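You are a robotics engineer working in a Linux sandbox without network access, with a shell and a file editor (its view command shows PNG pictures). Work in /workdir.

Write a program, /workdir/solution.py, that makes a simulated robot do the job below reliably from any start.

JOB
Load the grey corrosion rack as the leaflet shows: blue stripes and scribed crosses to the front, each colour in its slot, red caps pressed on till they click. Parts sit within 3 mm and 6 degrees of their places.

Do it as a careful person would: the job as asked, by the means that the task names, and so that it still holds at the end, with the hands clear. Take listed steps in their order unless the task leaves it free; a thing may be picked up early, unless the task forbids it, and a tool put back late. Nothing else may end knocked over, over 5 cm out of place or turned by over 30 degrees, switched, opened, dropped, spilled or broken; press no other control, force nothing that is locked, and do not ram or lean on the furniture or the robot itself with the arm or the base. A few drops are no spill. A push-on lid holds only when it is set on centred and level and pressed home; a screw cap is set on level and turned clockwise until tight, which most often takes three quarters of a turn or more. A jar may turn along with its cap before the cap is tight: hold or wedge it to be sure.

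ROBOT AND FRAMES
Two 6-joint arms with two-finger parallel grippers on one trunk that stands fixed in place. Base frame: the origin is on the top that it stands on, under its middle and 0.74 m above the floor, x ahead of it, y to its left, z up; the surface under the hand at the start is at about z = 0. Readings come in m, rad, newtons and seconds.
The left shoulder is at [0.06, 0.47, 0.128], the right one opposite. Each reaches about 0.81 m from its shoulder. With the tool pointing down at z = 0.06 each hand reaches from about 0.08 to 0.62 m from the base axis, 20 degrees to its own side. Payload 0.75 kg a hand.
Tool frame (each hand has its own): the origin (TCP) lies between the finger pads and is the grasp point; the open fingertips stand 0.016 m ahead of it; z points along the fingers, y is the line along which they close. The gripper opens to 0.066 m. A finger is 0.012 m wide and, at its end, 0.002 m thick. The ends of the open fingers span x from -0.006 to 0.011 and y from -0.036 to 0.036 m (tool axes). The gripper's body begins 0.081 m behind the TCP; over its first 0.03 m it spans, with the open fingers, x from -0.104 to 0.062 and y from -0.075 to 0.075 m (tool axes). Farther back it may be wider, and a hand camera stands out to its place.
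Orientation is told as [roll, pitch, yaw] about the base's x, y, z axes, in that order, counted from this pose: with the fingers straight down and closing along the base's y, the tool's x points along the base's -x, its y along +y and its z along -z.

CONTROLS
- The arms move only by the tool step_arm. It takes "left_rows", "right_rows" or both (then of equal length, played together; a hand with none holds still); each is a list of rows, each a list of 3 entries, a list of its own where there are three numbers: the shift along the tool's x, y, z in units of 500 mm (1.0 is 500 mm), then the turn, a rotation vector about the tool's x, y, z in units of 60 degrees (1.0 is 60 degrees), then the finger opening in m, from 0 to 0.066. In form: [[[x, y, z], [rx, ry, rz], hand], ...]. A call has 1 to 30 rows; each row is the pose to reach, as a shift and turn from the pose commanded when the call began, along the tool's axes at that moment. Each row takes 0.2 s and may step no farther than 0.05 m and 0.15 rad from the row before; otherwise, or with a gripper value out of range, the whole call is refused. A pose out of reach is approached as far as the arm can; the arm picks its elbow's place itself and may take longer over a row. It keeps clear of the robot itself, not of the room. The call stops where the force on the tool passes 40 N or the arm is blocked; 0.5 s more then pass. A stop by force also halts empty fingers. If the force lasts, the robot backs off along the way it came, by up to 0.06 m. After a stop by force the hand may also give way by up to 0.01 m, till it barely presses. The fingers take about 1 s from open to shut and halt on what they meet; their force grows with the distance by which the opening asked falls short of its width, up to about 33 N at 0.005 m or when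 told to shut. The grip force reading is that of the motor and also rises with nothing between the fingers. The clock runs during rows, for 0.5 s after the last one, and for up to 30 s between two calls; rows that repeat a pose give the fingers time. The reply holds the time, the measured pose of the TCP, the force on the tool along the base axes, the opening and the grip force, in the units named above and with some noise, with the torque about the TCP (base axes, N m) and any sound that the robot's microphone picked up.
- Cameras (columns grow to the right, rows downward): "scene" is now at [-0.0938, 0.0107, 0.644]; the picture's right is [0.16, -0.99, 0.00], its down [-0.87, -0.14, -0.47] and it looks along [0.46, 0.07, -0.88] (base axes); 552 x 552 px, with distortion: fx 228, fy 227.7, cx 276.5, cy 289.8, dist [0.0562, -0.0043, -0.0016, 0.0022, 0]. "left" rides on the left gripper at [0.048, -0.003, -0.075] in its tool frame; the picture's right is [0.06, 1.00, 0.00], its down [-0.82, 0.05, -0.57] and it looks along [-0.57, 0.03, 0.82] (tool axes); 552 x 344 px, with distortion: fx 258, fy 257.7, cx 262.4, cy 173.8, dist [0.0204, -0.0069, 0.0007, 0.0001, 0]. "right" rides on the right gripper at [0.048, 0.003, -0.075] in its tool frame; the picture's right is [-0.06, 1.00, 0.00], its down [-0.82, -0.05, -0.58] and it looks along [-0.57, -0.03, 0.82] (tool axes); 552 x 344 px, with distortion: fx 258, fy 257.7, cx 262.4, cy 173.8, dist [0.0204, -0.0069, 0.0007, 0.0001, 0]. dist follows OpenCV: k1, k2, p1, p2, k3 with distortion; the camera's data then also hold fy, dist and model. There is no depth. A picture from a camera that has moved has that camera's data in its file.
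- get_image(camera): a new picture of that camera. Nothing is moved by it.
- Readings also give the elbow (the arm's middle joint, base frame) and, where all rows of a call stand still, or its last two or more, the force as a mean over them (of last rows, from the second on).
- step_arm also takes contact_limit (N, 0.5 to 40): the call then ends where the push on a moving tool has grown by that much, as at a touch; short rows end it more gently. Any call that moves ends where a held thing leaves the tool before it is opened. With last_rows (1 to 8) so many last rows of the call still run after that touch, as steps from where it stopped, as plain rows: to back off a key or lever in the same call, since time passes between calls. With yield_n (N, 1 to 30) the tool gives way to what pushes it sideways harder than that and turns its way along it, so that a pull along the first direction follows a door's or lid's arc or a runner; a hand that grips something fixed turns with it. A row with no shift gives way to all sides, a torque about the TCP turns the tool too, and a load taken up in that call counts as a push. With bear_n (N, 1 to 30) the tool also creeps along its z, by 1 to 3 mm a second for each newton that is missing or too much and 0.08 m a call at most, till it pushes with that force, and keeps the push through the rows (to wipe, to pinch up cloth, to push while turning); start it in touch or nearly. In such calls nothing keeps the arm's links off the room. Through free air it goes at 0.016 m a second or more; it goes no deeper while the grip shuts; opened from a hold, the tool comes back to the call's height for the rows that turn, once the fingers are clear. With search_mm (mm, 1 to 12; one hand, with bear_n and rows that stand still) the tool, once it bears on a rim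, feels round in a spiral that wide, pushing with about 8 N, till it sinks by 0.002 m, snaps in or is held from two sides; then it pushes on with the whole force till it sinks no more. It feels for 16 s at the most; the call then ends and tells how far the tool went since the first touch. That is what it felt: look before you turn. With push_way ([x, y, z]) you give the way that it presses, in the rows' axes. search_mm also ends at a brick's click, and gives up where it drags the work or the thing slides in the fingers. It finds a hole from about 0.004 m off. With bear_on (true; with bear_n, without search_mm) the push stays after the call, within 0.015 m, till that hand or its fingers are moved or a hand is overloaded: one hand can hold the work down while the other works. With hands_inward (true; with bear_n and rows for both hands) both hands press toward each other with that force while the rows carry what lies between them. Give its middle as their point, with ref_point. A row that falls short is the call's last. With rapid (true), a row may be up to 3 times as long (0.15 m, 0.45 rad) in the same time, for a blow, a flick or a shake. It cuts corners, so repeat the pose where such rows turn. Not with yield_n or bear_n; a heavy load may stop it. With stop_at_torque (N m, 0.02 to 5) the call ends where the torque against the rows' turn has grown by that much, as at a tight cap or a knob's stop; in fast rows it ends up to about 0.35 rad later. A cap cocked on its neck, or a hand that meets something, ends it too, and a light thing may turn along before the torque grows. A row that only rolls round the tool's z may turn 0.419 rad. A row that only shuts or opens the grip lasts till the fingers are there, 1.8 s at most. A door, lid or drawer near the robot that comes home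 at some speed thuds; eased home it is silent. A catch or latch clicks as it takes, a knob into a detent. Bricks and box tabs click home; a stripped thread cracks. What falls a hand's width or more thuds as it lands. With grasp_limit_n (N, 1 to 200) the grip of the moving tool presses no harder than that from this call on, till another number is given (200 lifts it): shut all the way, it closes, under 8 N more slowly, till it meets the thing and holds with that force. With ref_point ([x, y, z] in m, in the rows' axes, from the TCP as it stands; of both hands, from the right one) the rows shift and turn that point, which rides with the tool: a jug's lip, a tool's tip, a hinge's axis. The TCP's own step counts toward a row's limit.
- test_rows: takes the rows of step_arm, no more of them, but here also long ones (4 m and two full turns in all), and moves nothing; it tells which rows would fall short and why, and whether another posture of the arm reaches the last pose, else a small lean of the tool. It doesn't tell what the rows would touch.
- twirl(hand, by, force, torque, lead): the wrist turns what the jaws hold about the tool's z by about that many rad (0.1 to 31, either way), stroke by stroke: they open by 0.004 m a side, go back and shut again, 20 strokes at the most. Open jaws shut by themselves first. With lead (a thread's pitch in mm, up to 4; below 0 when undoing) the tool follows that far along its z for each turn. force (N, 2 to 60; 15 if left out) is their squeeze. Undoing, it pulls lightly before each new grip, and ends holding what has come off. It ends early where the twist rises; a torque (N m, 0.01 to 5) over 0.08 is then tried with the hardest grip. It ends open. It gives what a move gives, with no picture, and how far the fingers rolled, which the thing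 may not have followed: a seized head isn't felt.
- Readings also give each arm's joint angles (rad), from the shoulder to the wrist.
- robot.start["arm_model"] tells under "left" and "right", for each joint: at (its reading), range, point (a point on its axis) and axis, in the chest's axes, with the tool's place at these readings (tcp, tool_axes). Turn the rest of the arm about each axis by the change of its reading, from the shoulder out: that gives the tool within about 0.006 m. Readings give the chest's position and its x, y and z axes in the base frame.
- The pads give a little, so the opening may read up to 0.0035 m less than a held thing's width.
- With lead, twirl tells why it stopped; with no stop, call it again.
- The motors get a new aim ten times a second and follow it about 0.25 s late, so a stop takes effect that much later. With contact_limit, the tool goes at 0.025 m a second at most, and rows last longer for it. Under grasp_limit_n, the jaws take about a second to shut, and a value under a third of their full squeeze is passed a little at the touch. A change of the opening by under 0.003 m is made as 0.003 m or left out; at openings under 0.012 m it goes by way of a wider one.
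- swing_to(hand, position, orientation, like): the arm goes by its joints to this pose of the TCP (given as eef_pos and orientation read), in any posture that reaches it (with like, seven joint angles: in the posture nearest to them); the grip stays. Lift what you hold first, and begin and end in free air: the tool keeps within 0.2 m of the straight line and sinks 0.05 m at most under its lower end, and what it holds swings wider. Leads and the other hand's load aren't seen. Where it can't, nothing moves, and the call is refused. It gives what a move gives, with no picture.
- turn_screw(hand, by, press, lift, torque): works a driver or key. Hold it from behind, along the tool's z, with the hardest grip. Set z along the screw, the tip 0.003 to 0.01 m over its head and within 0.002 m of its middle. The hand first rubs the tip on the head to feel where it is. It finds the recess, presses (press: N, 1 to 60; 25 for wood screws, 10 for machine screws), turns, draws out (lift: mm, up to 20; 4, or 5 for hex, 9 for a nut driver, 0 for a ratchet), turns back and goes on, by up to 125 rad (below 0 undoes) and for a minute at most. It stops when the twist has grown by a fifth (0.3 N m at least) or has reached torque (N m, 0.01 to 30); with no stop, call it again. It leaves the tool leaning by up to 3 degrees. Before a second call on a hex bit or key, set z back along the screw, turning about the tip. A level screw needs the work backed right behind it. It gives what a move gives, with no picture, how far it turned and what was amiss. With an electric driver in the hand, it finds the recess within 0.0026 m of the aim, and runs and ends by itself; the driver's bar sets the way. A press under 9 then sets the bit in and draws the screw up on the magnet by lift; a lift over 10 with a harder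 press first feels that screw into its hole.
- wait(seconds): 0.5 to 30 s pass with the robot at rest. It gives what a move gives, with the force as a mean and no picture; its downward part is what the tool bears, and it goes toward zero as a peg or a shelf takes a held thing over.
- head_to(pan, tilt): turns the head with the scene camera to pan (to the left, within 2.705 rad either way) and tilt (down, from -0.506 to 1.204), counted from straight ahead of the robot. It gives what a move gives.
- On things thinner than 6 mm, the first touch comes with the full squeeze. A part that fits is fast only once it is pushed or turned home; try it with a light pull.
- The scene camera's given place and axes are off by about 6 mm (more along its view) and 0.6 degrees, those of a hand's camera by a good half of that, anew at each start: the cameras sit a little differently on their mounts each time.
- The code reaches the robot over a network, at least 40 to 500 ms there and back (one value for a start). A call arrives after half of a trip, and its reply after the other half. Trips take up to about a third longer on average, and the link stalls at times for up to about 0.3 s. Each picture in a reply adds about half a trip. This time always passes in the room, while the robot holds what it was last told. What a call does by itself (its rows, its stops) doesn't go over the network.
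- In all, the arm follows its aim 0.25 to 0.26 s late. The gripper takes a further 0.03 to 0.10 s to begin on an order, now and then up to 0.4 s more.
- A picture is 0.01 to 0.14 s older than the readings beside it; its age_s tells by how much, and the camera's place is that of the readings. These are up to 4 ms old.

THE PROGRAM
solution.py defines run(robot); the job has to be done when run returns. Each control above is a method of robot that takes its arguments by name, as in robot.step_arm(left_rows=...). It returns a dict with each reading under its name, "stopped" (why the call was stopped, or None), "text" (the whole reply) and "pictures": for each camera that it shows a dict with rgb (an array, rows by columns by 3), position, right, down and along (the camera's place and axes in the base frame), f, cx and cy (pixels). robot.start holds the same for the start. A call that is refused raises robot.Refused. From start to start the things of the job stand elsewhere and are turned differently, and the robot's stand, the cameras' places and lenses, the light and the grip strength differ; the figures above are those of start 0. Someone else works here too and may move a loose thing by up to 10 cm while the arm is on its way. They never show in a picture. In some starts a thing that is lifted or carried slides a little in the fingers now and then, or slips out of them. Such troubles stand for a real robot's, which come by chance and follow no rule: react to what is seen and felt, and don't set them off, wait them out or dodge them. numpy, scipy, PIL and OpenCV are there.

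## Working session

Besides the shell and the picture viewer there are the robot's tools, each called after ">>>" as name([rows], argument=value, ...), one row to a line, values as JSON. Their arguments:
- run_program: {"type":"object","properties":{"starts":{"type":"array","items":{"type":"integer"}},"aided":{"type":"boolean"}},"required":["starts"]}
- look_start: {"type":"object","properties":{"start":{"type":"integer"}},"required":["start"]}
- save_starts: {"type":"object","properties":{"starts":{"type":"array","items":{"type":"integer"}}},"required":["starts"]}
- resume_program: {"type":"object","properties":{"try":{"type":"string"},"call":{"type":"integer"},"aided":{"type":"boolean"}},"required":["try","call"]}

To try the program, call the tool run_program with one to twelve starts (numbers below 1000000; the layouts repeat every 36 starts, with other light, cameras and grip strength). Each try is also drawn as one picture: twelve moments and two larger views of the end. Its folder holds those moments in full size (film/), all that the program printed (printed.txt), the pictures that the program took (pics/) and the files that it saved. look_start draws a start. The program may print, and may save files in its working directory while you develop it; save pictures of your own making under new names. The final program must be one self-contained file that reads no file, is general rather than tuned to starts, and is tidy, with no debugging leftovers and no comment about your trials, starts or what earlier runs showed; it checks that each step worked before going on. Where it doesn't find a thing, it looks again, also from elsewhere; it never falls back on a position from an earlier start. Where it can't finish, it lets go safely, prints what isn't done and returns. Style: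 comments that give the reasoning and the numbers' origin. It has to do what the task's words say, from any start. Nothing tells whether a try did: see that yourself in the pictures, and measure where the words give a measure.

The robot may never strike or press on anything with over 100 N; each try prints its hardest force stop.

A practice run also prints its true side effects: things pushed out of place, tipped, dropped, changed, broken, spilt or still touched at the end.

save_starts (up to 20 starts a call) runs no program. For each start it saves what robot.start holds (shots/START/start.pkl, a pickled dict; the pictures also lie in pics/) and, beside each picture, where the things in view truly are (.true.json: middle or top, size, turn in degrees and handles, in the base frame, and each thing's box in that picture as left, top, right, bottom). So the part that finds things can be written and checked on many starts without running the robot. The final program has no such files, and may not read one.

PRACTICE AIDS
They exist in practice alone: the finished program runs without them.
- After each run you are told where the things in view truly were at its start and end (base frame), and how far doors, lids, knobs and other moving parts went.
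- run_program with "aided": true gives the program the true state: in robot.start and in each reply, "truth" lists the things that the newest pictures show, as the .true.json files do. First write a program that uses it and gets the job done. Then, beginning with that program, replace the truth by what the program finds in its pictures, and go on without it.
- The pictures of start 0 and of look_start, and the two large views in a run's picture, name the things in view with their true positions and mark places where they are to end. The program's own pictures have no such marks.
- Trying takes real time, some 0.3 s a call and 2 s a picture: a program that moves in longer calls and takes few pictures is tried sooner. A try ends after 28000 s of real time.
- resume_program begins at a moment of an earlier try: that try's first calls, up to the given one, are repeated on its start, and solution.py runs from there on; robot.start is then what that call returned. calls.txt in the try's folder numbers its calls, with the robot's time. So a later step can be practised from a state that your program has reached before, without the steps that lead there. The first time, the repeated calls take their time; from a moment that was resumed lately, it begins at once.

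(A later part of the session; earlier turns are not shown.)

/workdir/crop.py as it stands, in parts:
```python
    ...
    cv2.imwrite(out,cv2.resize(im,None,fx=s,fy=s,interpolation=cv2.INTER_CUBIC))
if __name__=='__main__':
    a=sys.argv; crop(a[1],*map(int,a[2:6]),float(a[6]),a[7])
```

View /workdir/v/m0.png

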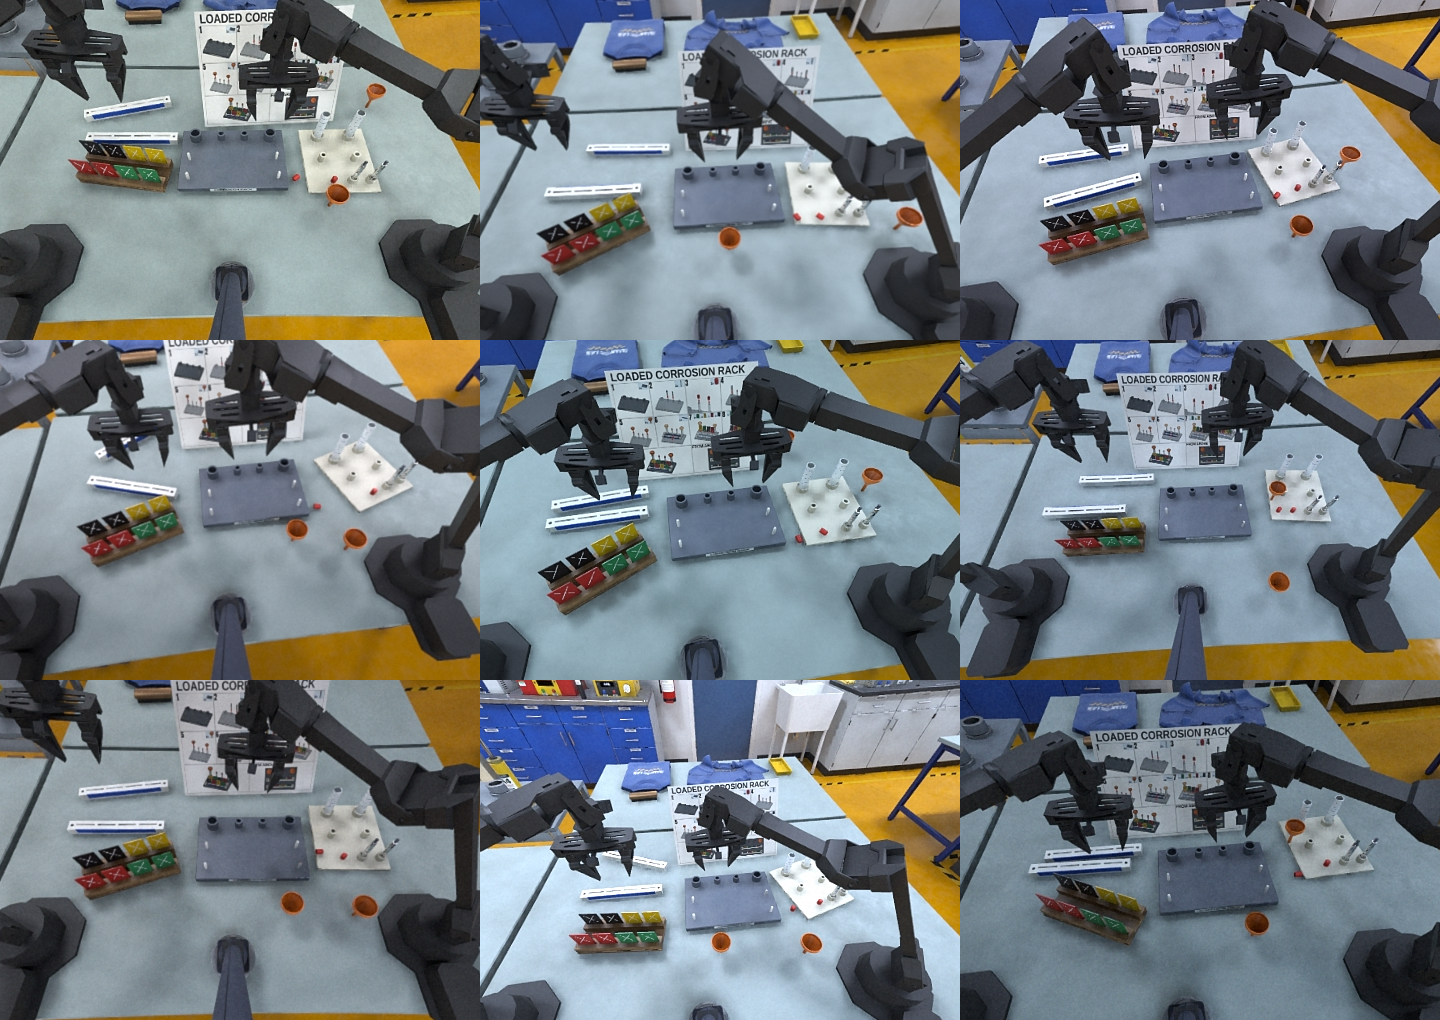

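View /workdir/v/m1.png

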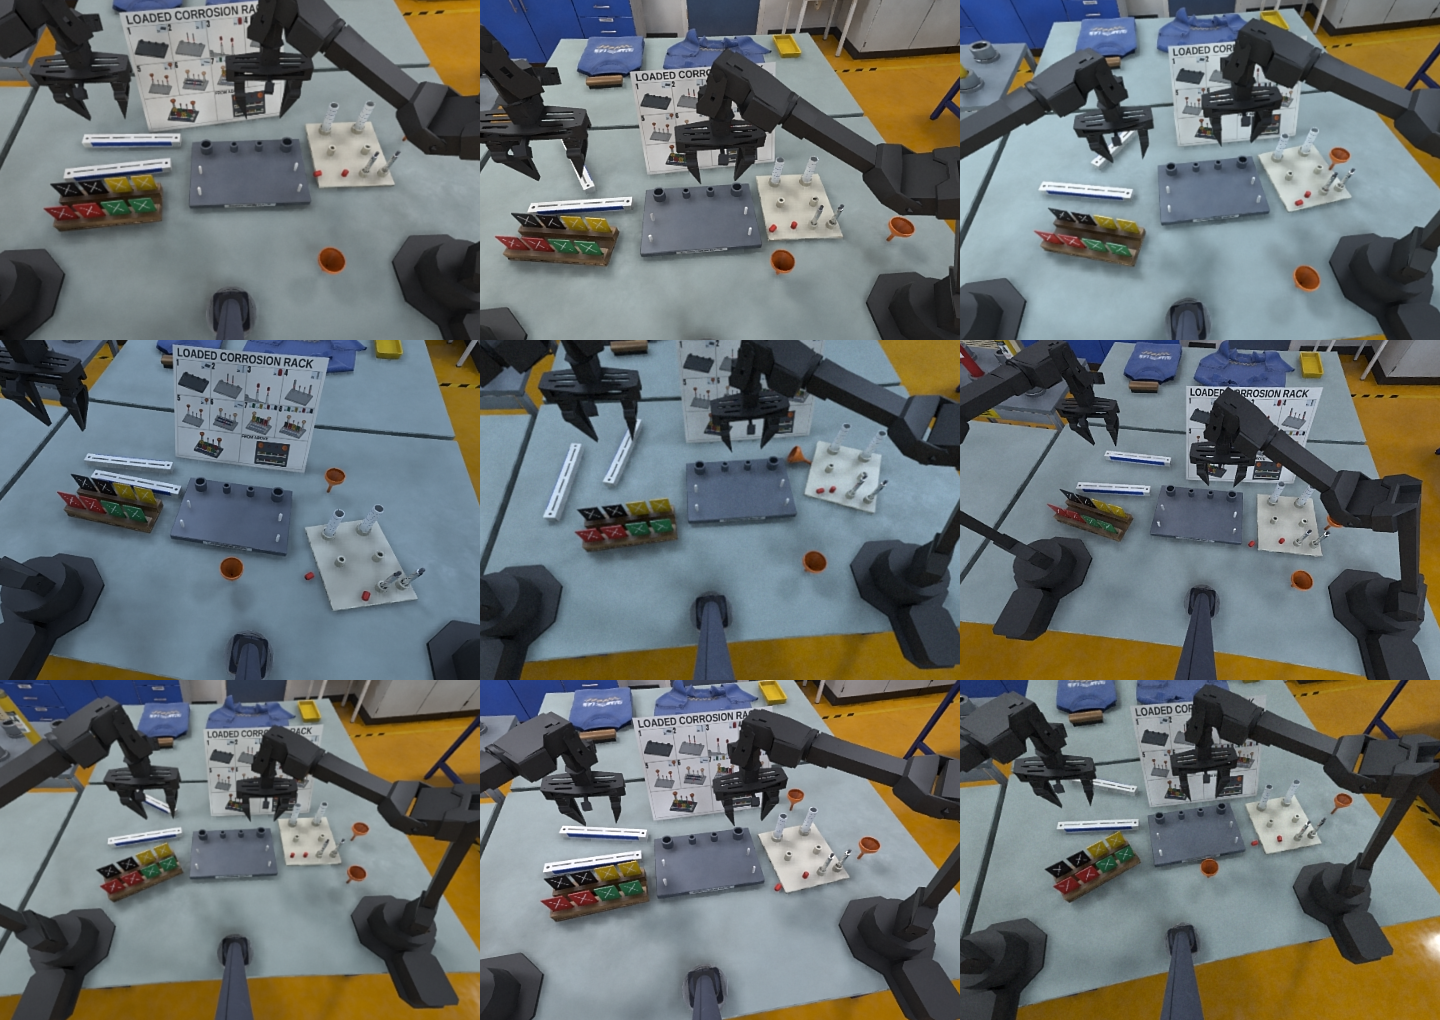

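View /workdir/v/a.png

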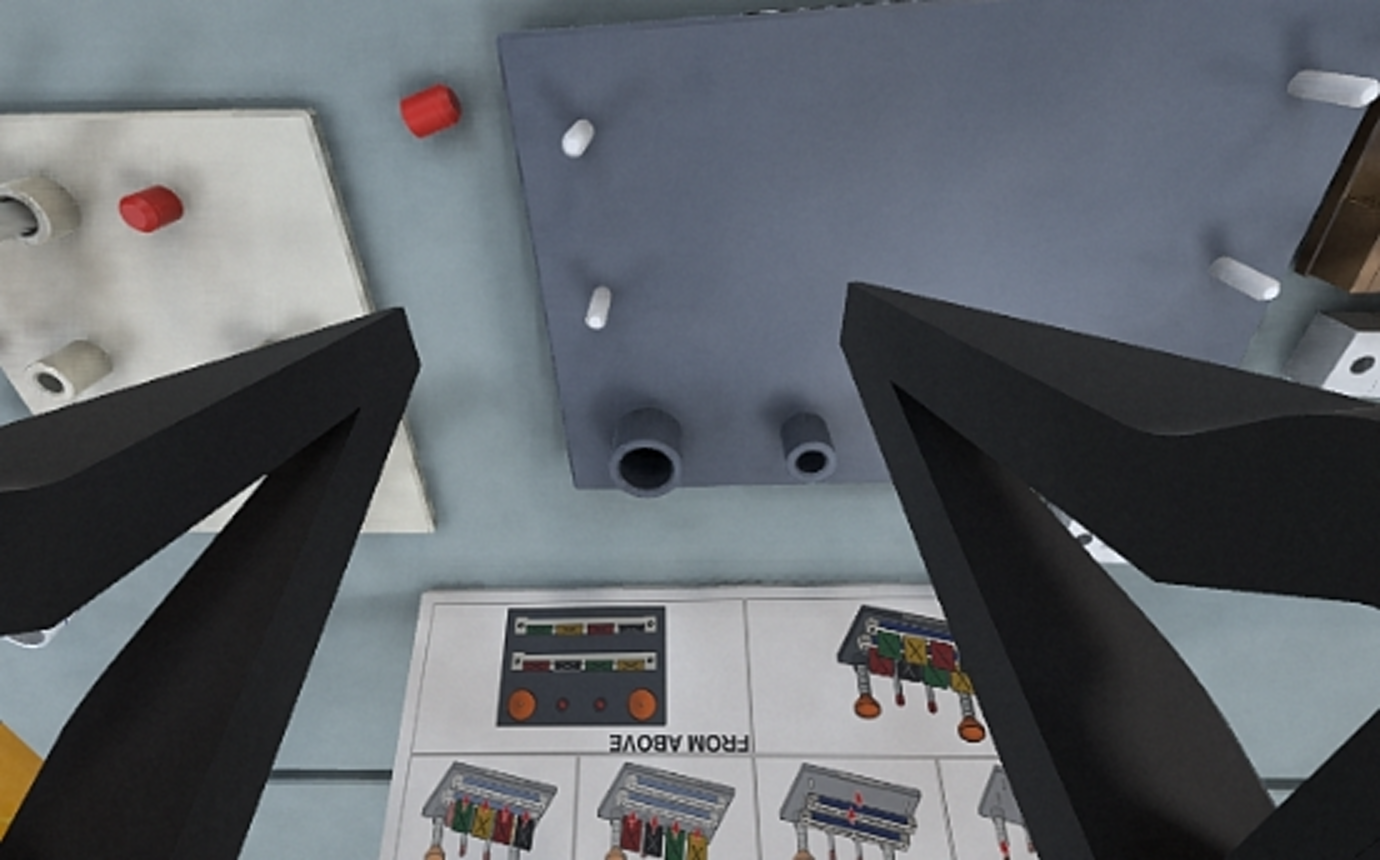

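```bash
cd /workdir; cat > solution.py <<'E'
import numpy as np, pickle, os, time
from scipy.spatial.transform import Rotation as Rot
R0=np.diag([-1.,1,-1])
def run(robot):
    log=[]
    print(os.getcwd(), os.listdir('.'), os.cpu_count())
    def rec(tag,r):
        log.append((tag,r)); return r
    def go(h,p,o):
        t=time.time()
        try:
            r=rec('swing',robot.swing_to(hand=h,position=list(p),orientation=list(o)))
            print(h,p,o,'->',r[h+'_eef_pos'],r[h+'_orientation'],r['clock'],r['stopped'],round(time.time()-t,2))
        except robot.Refused as e:
            print('refused',p,o,e)
    def pic(c):
        t=time.time()
        r=rec('pic',robot.get_image(camera=c)); print('pic',c,round(time.time()-t,2)); return r
    go('left',(0.25,0.45,0.3),(0,0,0))
    r=pic('scene'); print(r['text']); print(r.keys())
    # leaflet
    go('right',(0.42,-0.1,0.25),(0,-0.5,0)); pic('right')
    go('right',(0.48,-0.05,0.2),(0,-0.6,0)); pic('right')
    go('right',(0.48,0.08,0.2),(0,-0.6,0)); pic('right')
    go('right',(0.45,-0.02,0.12),(0,-0.6,0)); pic('right')
    go('right',(0.45,0.08,0.12),(0,-0.6,0)); pic('right')
    # rack
    go('right',(0.3,0.0,0.15),(0,0,0)); pic('right')
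    go('right',(0.27,0.06,0.2),(0,0,0)); pic('right')
    go('right',(0.36,0.0,0.09),(0,0,0)); pic('right')
    go('right',(0.27,-0.03,0.09),(0,0,0)); pic('right')
    go('right',(0.2,0.06,0.07),(0,-0.5,0)); pic('right')
    go('right',(0.2,0.0,0.2),(0,0,0))
    go('right',(0.17,-0.22,0.2),(0,0,0)); pic('right')
    go('right',(0.14,-0.16,0.12),(0,0,0)); pic('right')
    go('right',(0.14,-0.26,0.15),(0,0,0)); pic('right')
    go('right',(0.3,-0.23,0.16),(0,0,0)); pic('right')
    go('right',(0.45,-0.33,0.13),(0,0,0)); pic('right')
    go('right',(0.4,-0.4,0.25),(0,0,0))
    go('left',(0.25,0.42,0.18),(0,0,0.38)); pic('left')
    go('left',(0.27,0.38,0.13),(0,0,0.38)); pic('left')
    go('left',(0.27,0.38,0.13),(0,0,0.38-1.57)); pic('left')
    go('left',(0.45,0.43,0.16),(0,0,0)); pic('left')
    go('left',(0.5,0.38,0.07),(0,0,0)); pic('left')
    go('left',(0.5,0.38,0.07),(0,0,-1.57)); pic('left')
    go('left',(0.5,0.31,0.05),(0,0,-1.57)); pic('left')
    t=time.time()
    r=rec('step',robot.step_arm(left_rows=[[[0,0,-0.1],[0,0,0],0.066],[[0,0,-0.2],[0,0,0],0.0]])); print(r['text'],r.keys(),time.time()-t, r['pictures'].keys())
    pic('left')
    pickle.dump(log,open('log.pkl','wb'))
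E
```

```text
(no output)
```

>>> run_program(starts=[0], aided=true)

```text
start 0: the program ran to its end; ended at 60 s after 50 calls; force stops 0; side effects: none; picture: runs/004_start0/film.png
truly, at the start (base frame, m): slotted bar middle [0.429, 0.463, 0.011], turned -95.0 degrees; slotted bar middle [0.513, 0.424, 0.011], turned -92.0 degrees; scribed panel middle [0.277, 0.519, 0.051], turned -68.0 degrees; scribed panel middle [0.218, 0.496, 0.051], turned -68.0 degrees; scribed panel middle [0.322, 0.408, 0.051], turned -68.0 degrees; scribed panel middle [0.262, 0.384, 0.051], turned -68.0 degrees; scribed panel middle [0.344, 0.352, 0.051], turned -68.0 degrees; scribed panel middle [0.284, 0.328, 0.051], turned -68.0 degrees; scribed panel middle [0.299, 0.464, 0.051], turned -68.0 degrees; scribed panel middle [0.24, 0.44, 0.051], turned -68.0 degrees; rod sample middle [0.163, -0.244, 0.057], turned -95.0 degrees; measuring tube middle [0.328, -0.185, 0.06], turned -95.0 degrees; fog funnel middle [0.218, -0.155, 0.046], turned 176.0 degrees; rod sample middle [0.159, -0.294, 0.057], turned -95.0 degrees; measuring tube middle [0.32, -0.28, 0.06], turned -95.0 degrees; fog funnel middle [0.475, -0.324, 0.036], turned -47.0 degrees
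truly, at the end (base frame, m): slotted bar middle [0.429, 0.463, 0.011], turned -95.0 degrees; slotted bar middle [0.513, 0.424, 0.011], turned -92.0 degrees; scribed panel middle [0.277, 0.519, 0.051], turned -68.0 degrees; scribed panel middle [0.218, 0.496, 0.051], turned -68.0 degrees; scribed panel middle [0.322, 0.408, 0.051], turned -68.0 degrees; scribed panel middle [0.262, 0.384, 0.051], turned -68.0 degrees; scribed panel middle [0.344, 0.352, 0.051], turned -68.0 degrees; scribed panel middle [0.284, 0.328, 0.051], turned -68.0 degrees; scribed panel middle [0.299, 0.464, 0.051], turned -68.0 degrees; scribed panel middle [0.24, 0.44, 0.051], turned -68.0 degrees; rod sample middle [0.163, -0.244, 0.057], turned -95.0 degrees; measuring tube middle [0.328, -0.185, 0.06], turned -95.0 degrees; fog funnel middle [0.218, -0.155, 0.046], turned 176.0 degrees; rod sample middle [0.159, -0.294, 0.057], turned -95.0 degrees; measuring tube middle [0.32, -0.28, 0.06], turned -95.0 degrees; fog funnel middle [0.475, -0.324, 0.036], turned -47.0 degrees
07, 0.0, 0.002] 31.8 None 1.52
pic right 0.79
right (0.3, -0.23, 0.16) (0, 0, 0) -> [0.2968, -0.2327, 0.1547] [-0.01, 0.009, 0.0] 34.3 None 1.36
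pic right 0.85
right (0.45, -0.33, 0.13) (0, 0, 0) -> [0.4454, -0.3321, 0.124] [-0.007, 0.019, -0.002] 36.7 None 1.29
pic right 1.0
right (0.4, -0.4, 0.25) (0, 0, 0) -> [0.4008, -0.3993, 0.2373] [-0.005, 0.031, 0.0] 39.0 None 1.24
left (0.25, 0.42, 0.18) (0, 0, 0.38) -> [0.2502, 0.4211, 0.1782] [0.009, 0.014, 0.378] 40.7 None 1.19
pic left 0.85
left (0.27, 0.38, 0.13) (0, 0, 0.38) -> [0.2692, 0.3817, 0.13] [0.002, 0.003, 0.377] 43.0 None 1.15
pic left 1.08
left (0.27, 0.38, 0.13) (0, 0, -1.19) -> [0.2694, 0.3807, 0.1281] [-0.004, 0.005, -1.185] 46.0 None 1.78
pic left 0.81
left (0.45, 0.43, 0.16) (0, 0, 0) -> [0.4466, 0.4301, 0.1544] [0.004, 0.014, -0.004] 48.7 None 1.5
pic left 1.02
left (0.5, 0.38, 0.07) (0, 0, 0) -> [0.494, 0.3818, 0.0644] [0.005, 0.023, -0.003] 50.9 None 1.23
pic left 0.79
left (0.5, 0.38, 0.07) (0, 0, -1.57) -> [0.4964, 0.3809, 0.0643] [-0.017, 0.003, -1.564] 54.0 None 1.81
pic left 1.08
left (0.5, 0.31, 0.05) (0, 0, -1.57) -> [0.4941, 0.3099, 0.0441] [-0.021, 0.005, -1.574] 56.1 None 1.08
pic left 0.78
clock: 58.7
left_eef_pos: [0.4987, 0.3104, 0.1316]
left_orientation: [-0.04, 0.015, -1.573]
left_ft_force: [1.8, -0.2, -4.2]
left_wrist_torque: [-0.11, -0.19, 0.0]
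left_opening: 0.0
left_grip_force: 25.7
left_joint angles: [0.351, 0.429, 0.0, 1.293, -0.002, 1.464, -1.223]
left_elbow: [0.228, 0.4091, 0.3759]
right_eef_pos: [0.4009, -0.3996, 0.2417]
right_orientation: [-0.003, 0.022, 0.0]
right_ft_force: [3.0, 0.9, -1.6]
right_wrist_torque: [0.0, -0.1, -0.02]
right_opening: 0.066
right_grip_force: 0.1
right_joint angles: [0.202, -0.021, 0.0, 1.552, 0.002, 1.635, 0.202]
right_elbow: [0.1119, -0.4589, 0.4291]
left joints allow a turn about the tool's z of: [1.745, -4.189]
chest position: [0.0, 0.0001, 0.1279]
chest axes: [[1.0, 0.0, 0.0], [0.0, 1.0, 0.0], [0.0, 0.0, 1.0]]
head pan, tilt: [0.161, 1.084] dict_keys(['stopped', 'text', 'clock', 'left_eef_pos', 'left_orientation', 'left_ft_force', 'left_wrist_torque', 'left_opening', 'left_grip_force', 'left_joint angles', 'left_elbow', 'right_eef_pos', 'right_orientation', 'right_ft_force', 'right_wrist_torque', 'right_opening', 'right_grip_force', 'right_joint angles', 'right_elbow', "left joints allow a turn about the tool's z of", 'chest position', 'chest axes', 'head pan, tilt', 'truth', 'pictures']) 1.4096171855926514 dict_keys([])
pic left 0.77
```

```bash
cd /workdir; ls runs/004_start0 runs/004_start0/pics | head -90; head -30 runs/004_start0/printed.txt; head runs/004_start0/calls.txt
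```

```text
runs/004_start0:
calls.txt
film
film.png
log.pkl
pics
printed.txt
solution.py

runs/004_start0/pics:
000_left.json
000_left.png
000_right.json
000_right.png
000_scene.json
000_scene.png
002_scene.json
002_scene.png
004_right.json
004_right.png
006_right.json
006_right.png
009_right.json
009_right.png
011_right.json
011_right.png
013_right.json
013_right.png
016_right.json
016_right.png
018_right.json
018_right.png
020_right.json
020_right.png
023_right.json
023_right.png
025_right.json
025_right.png
029_right.json
029_right.png
031_right.json
031_right.png
034_right.json
034_right.png
036_right.json
036_right.png
039_right.json
039_right.png
042_left.json
042_left.png
045_left.json
045_left.png
047_left.json
047_left.png
050_left.json
050_left.png
052_left.json
052_left.png
055_left.json
055_left.png
057_left.json
057_left.png
059_left.json
059_left.png
/workdir/runs/004_start0 ['.link', 'solution.py', 'printed.txt', 'pics'] 2
left (0.25, 0.45, 0.3) (0, 0, 0) -> [0.2518, 0.45, 0.298] [0.002, 0.016, 0.0] 1.6 None 1.26
pic scene 1.16
taken
dict_keys(['stopped', 'text', 'taken', 'truth', 'pictures'])
right (0.42, -0.1, 0.25) (0, -0.5, 0) -> [0.4171, -0.1007, 0.2406] [-0.021, -0.478, 0.017] 4.6 None 1.84
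pic right 1.0
right (0.48, -0.05, 0.2) (0, -0.6, 0) -> [0.476, -0.0512, 0.1891] [-0.024, -0.576, 0.018] 6.8 None 1.25
pic right 0.74
refused (0.48, 0.08, 0.2) (0, -0.6, 0) it found no way there; nothing moved
pic right 0.75
right (0.45, -0.02, 0.12) (0, -0.6, 0) -> [0.4469, -0.019, 0.115] [-0.009, -0.587, 0.009] 10.1 None 1.14
pic right 0.7
refused (0.45, 0.08, 0.12) (0, -0.6, 0) it found no way there; nothing moved
pic right 0.81
right (0.3, 0.0, 0.15) (0, 0, 0) -> [0.2996, -0.0021, 0.1307] [-0.035, 0.012, 0.002] 13.9 None 1.38
pic right 1.02
refused (0.27, 0.06, 0.2) (0, 0, 0) it found no way there; nothing moved
pic right 0.75
right (0.36, 0.0, 0.09) (0, 0, 0) -> [0.3607, -0.0053, 0.0809] [-0.023, 0.012, -0.007] 17.2 None 1.05
pic right 0.77
right (0.27, -0.03, 0.09) (0, 0, 0) -> [0.2692, -0.0318, 0.0731] [-0.031, 0.014, 0.005] 19.8 None 1.43
pic right 1.06
right (0.2, 0.06, 0.07) (0, -0.5, 0) -> [0.1966, 0.0558, 0.0608] [-0.026, -0.49, 0.016] 22.3 None 1.42
pic right 0.87
right (0.2, 0.0, 0.2) (0, 0, 0) -> [0.2009, 0.0002, 0.1794] [-0.043, 0.007, -0.001] 24.9 None 1.39
right (0.17, -0.22, 0.2) (0, 0, 0) -> [0.1699, -0.2191, 0.1958] [-0.018, 0.005, 0.002] 27.2 None 1.96
pic right 0.86
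right (0.14, -0.16, 0.12) (0, 0, 0) -> [0.1407, -0.1609, 0.1194] [-0.005, -0.002, 0.006] 29.5 None 1.2
pic right 0.74
1 1.6 s swing_to
2 2.1 s get_image
3 4.6 s swing_to
4 5.0 s get_image
5 6.8 s swing_to
6 7.2 s get_image
7 8.5 s get_image
8 10.1 s swing_to
9 10.6 s get_image
10 11.9 s get_image
```

```bash
cd /workdir; cat > mont.py <<'E'
import sys,cv2,numpy as np
def mont(files,out,cols=2,s=1.0,rot=False):
    ims=[]
    for f in files:
        im=cv2.imread(f) if isinstance(f,str) else f
        if rot: im=im[::-1,::-1]
        im=cv2.resize(im,None,fx=s,fy=s,interpolation=cv2.INTER_CUBIC if s>=1 else cv2.INTER_AREA)
        if isinstance(f,str): cv2.putText(im,f.split('/')[-1][:-4],(4,14),0,0.45,(0,255,255),1)
        ims.append(im)
    h=max(i.shape[0] for i in ims); w=max(i.shape[1] for i in ims)
    ims=[cv2.copyMakeBorder(i,0,h-i.shape[0],0,w-i.shape[1],0) for i in ims]
    while len(ims)%cols: ims.append(ims[0]*0)
    cv2.imwrite(out,np.vstack([np.hstack(ims[i:i+cols]) for i in range(0,len(ims),cols)]))
if __name__=='__main__':
    a=sys.argv; mont(a[5:],a[1],int(a[2]),float(a[3]),int(a[4]))
E
cd runs/004_start0/pics; python3 /workdir/mont.py /workdir/v/a.png 2 1.6 1 004_right.png 006_right.png 011_right.png 016_right.png; python3 /workdir/mont.py /workdir/v/b.png 2 1.6 1 020_right.png 023_right.png 025_right.png 029_right.png 031_right.png 034_right.png;  python3 /workdir/mont.py /workdir/v/c.png 2 1.6 1 036_right.png 039_right.png 042_left.png 045_left.png 047_left.png 050_left.png; python3 /workdir/mont.py /workdir/v/d.png 2 1.6 1  052_left.png 055_left.png 057_left.png 059_left.png
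```

```text
(no output)
```

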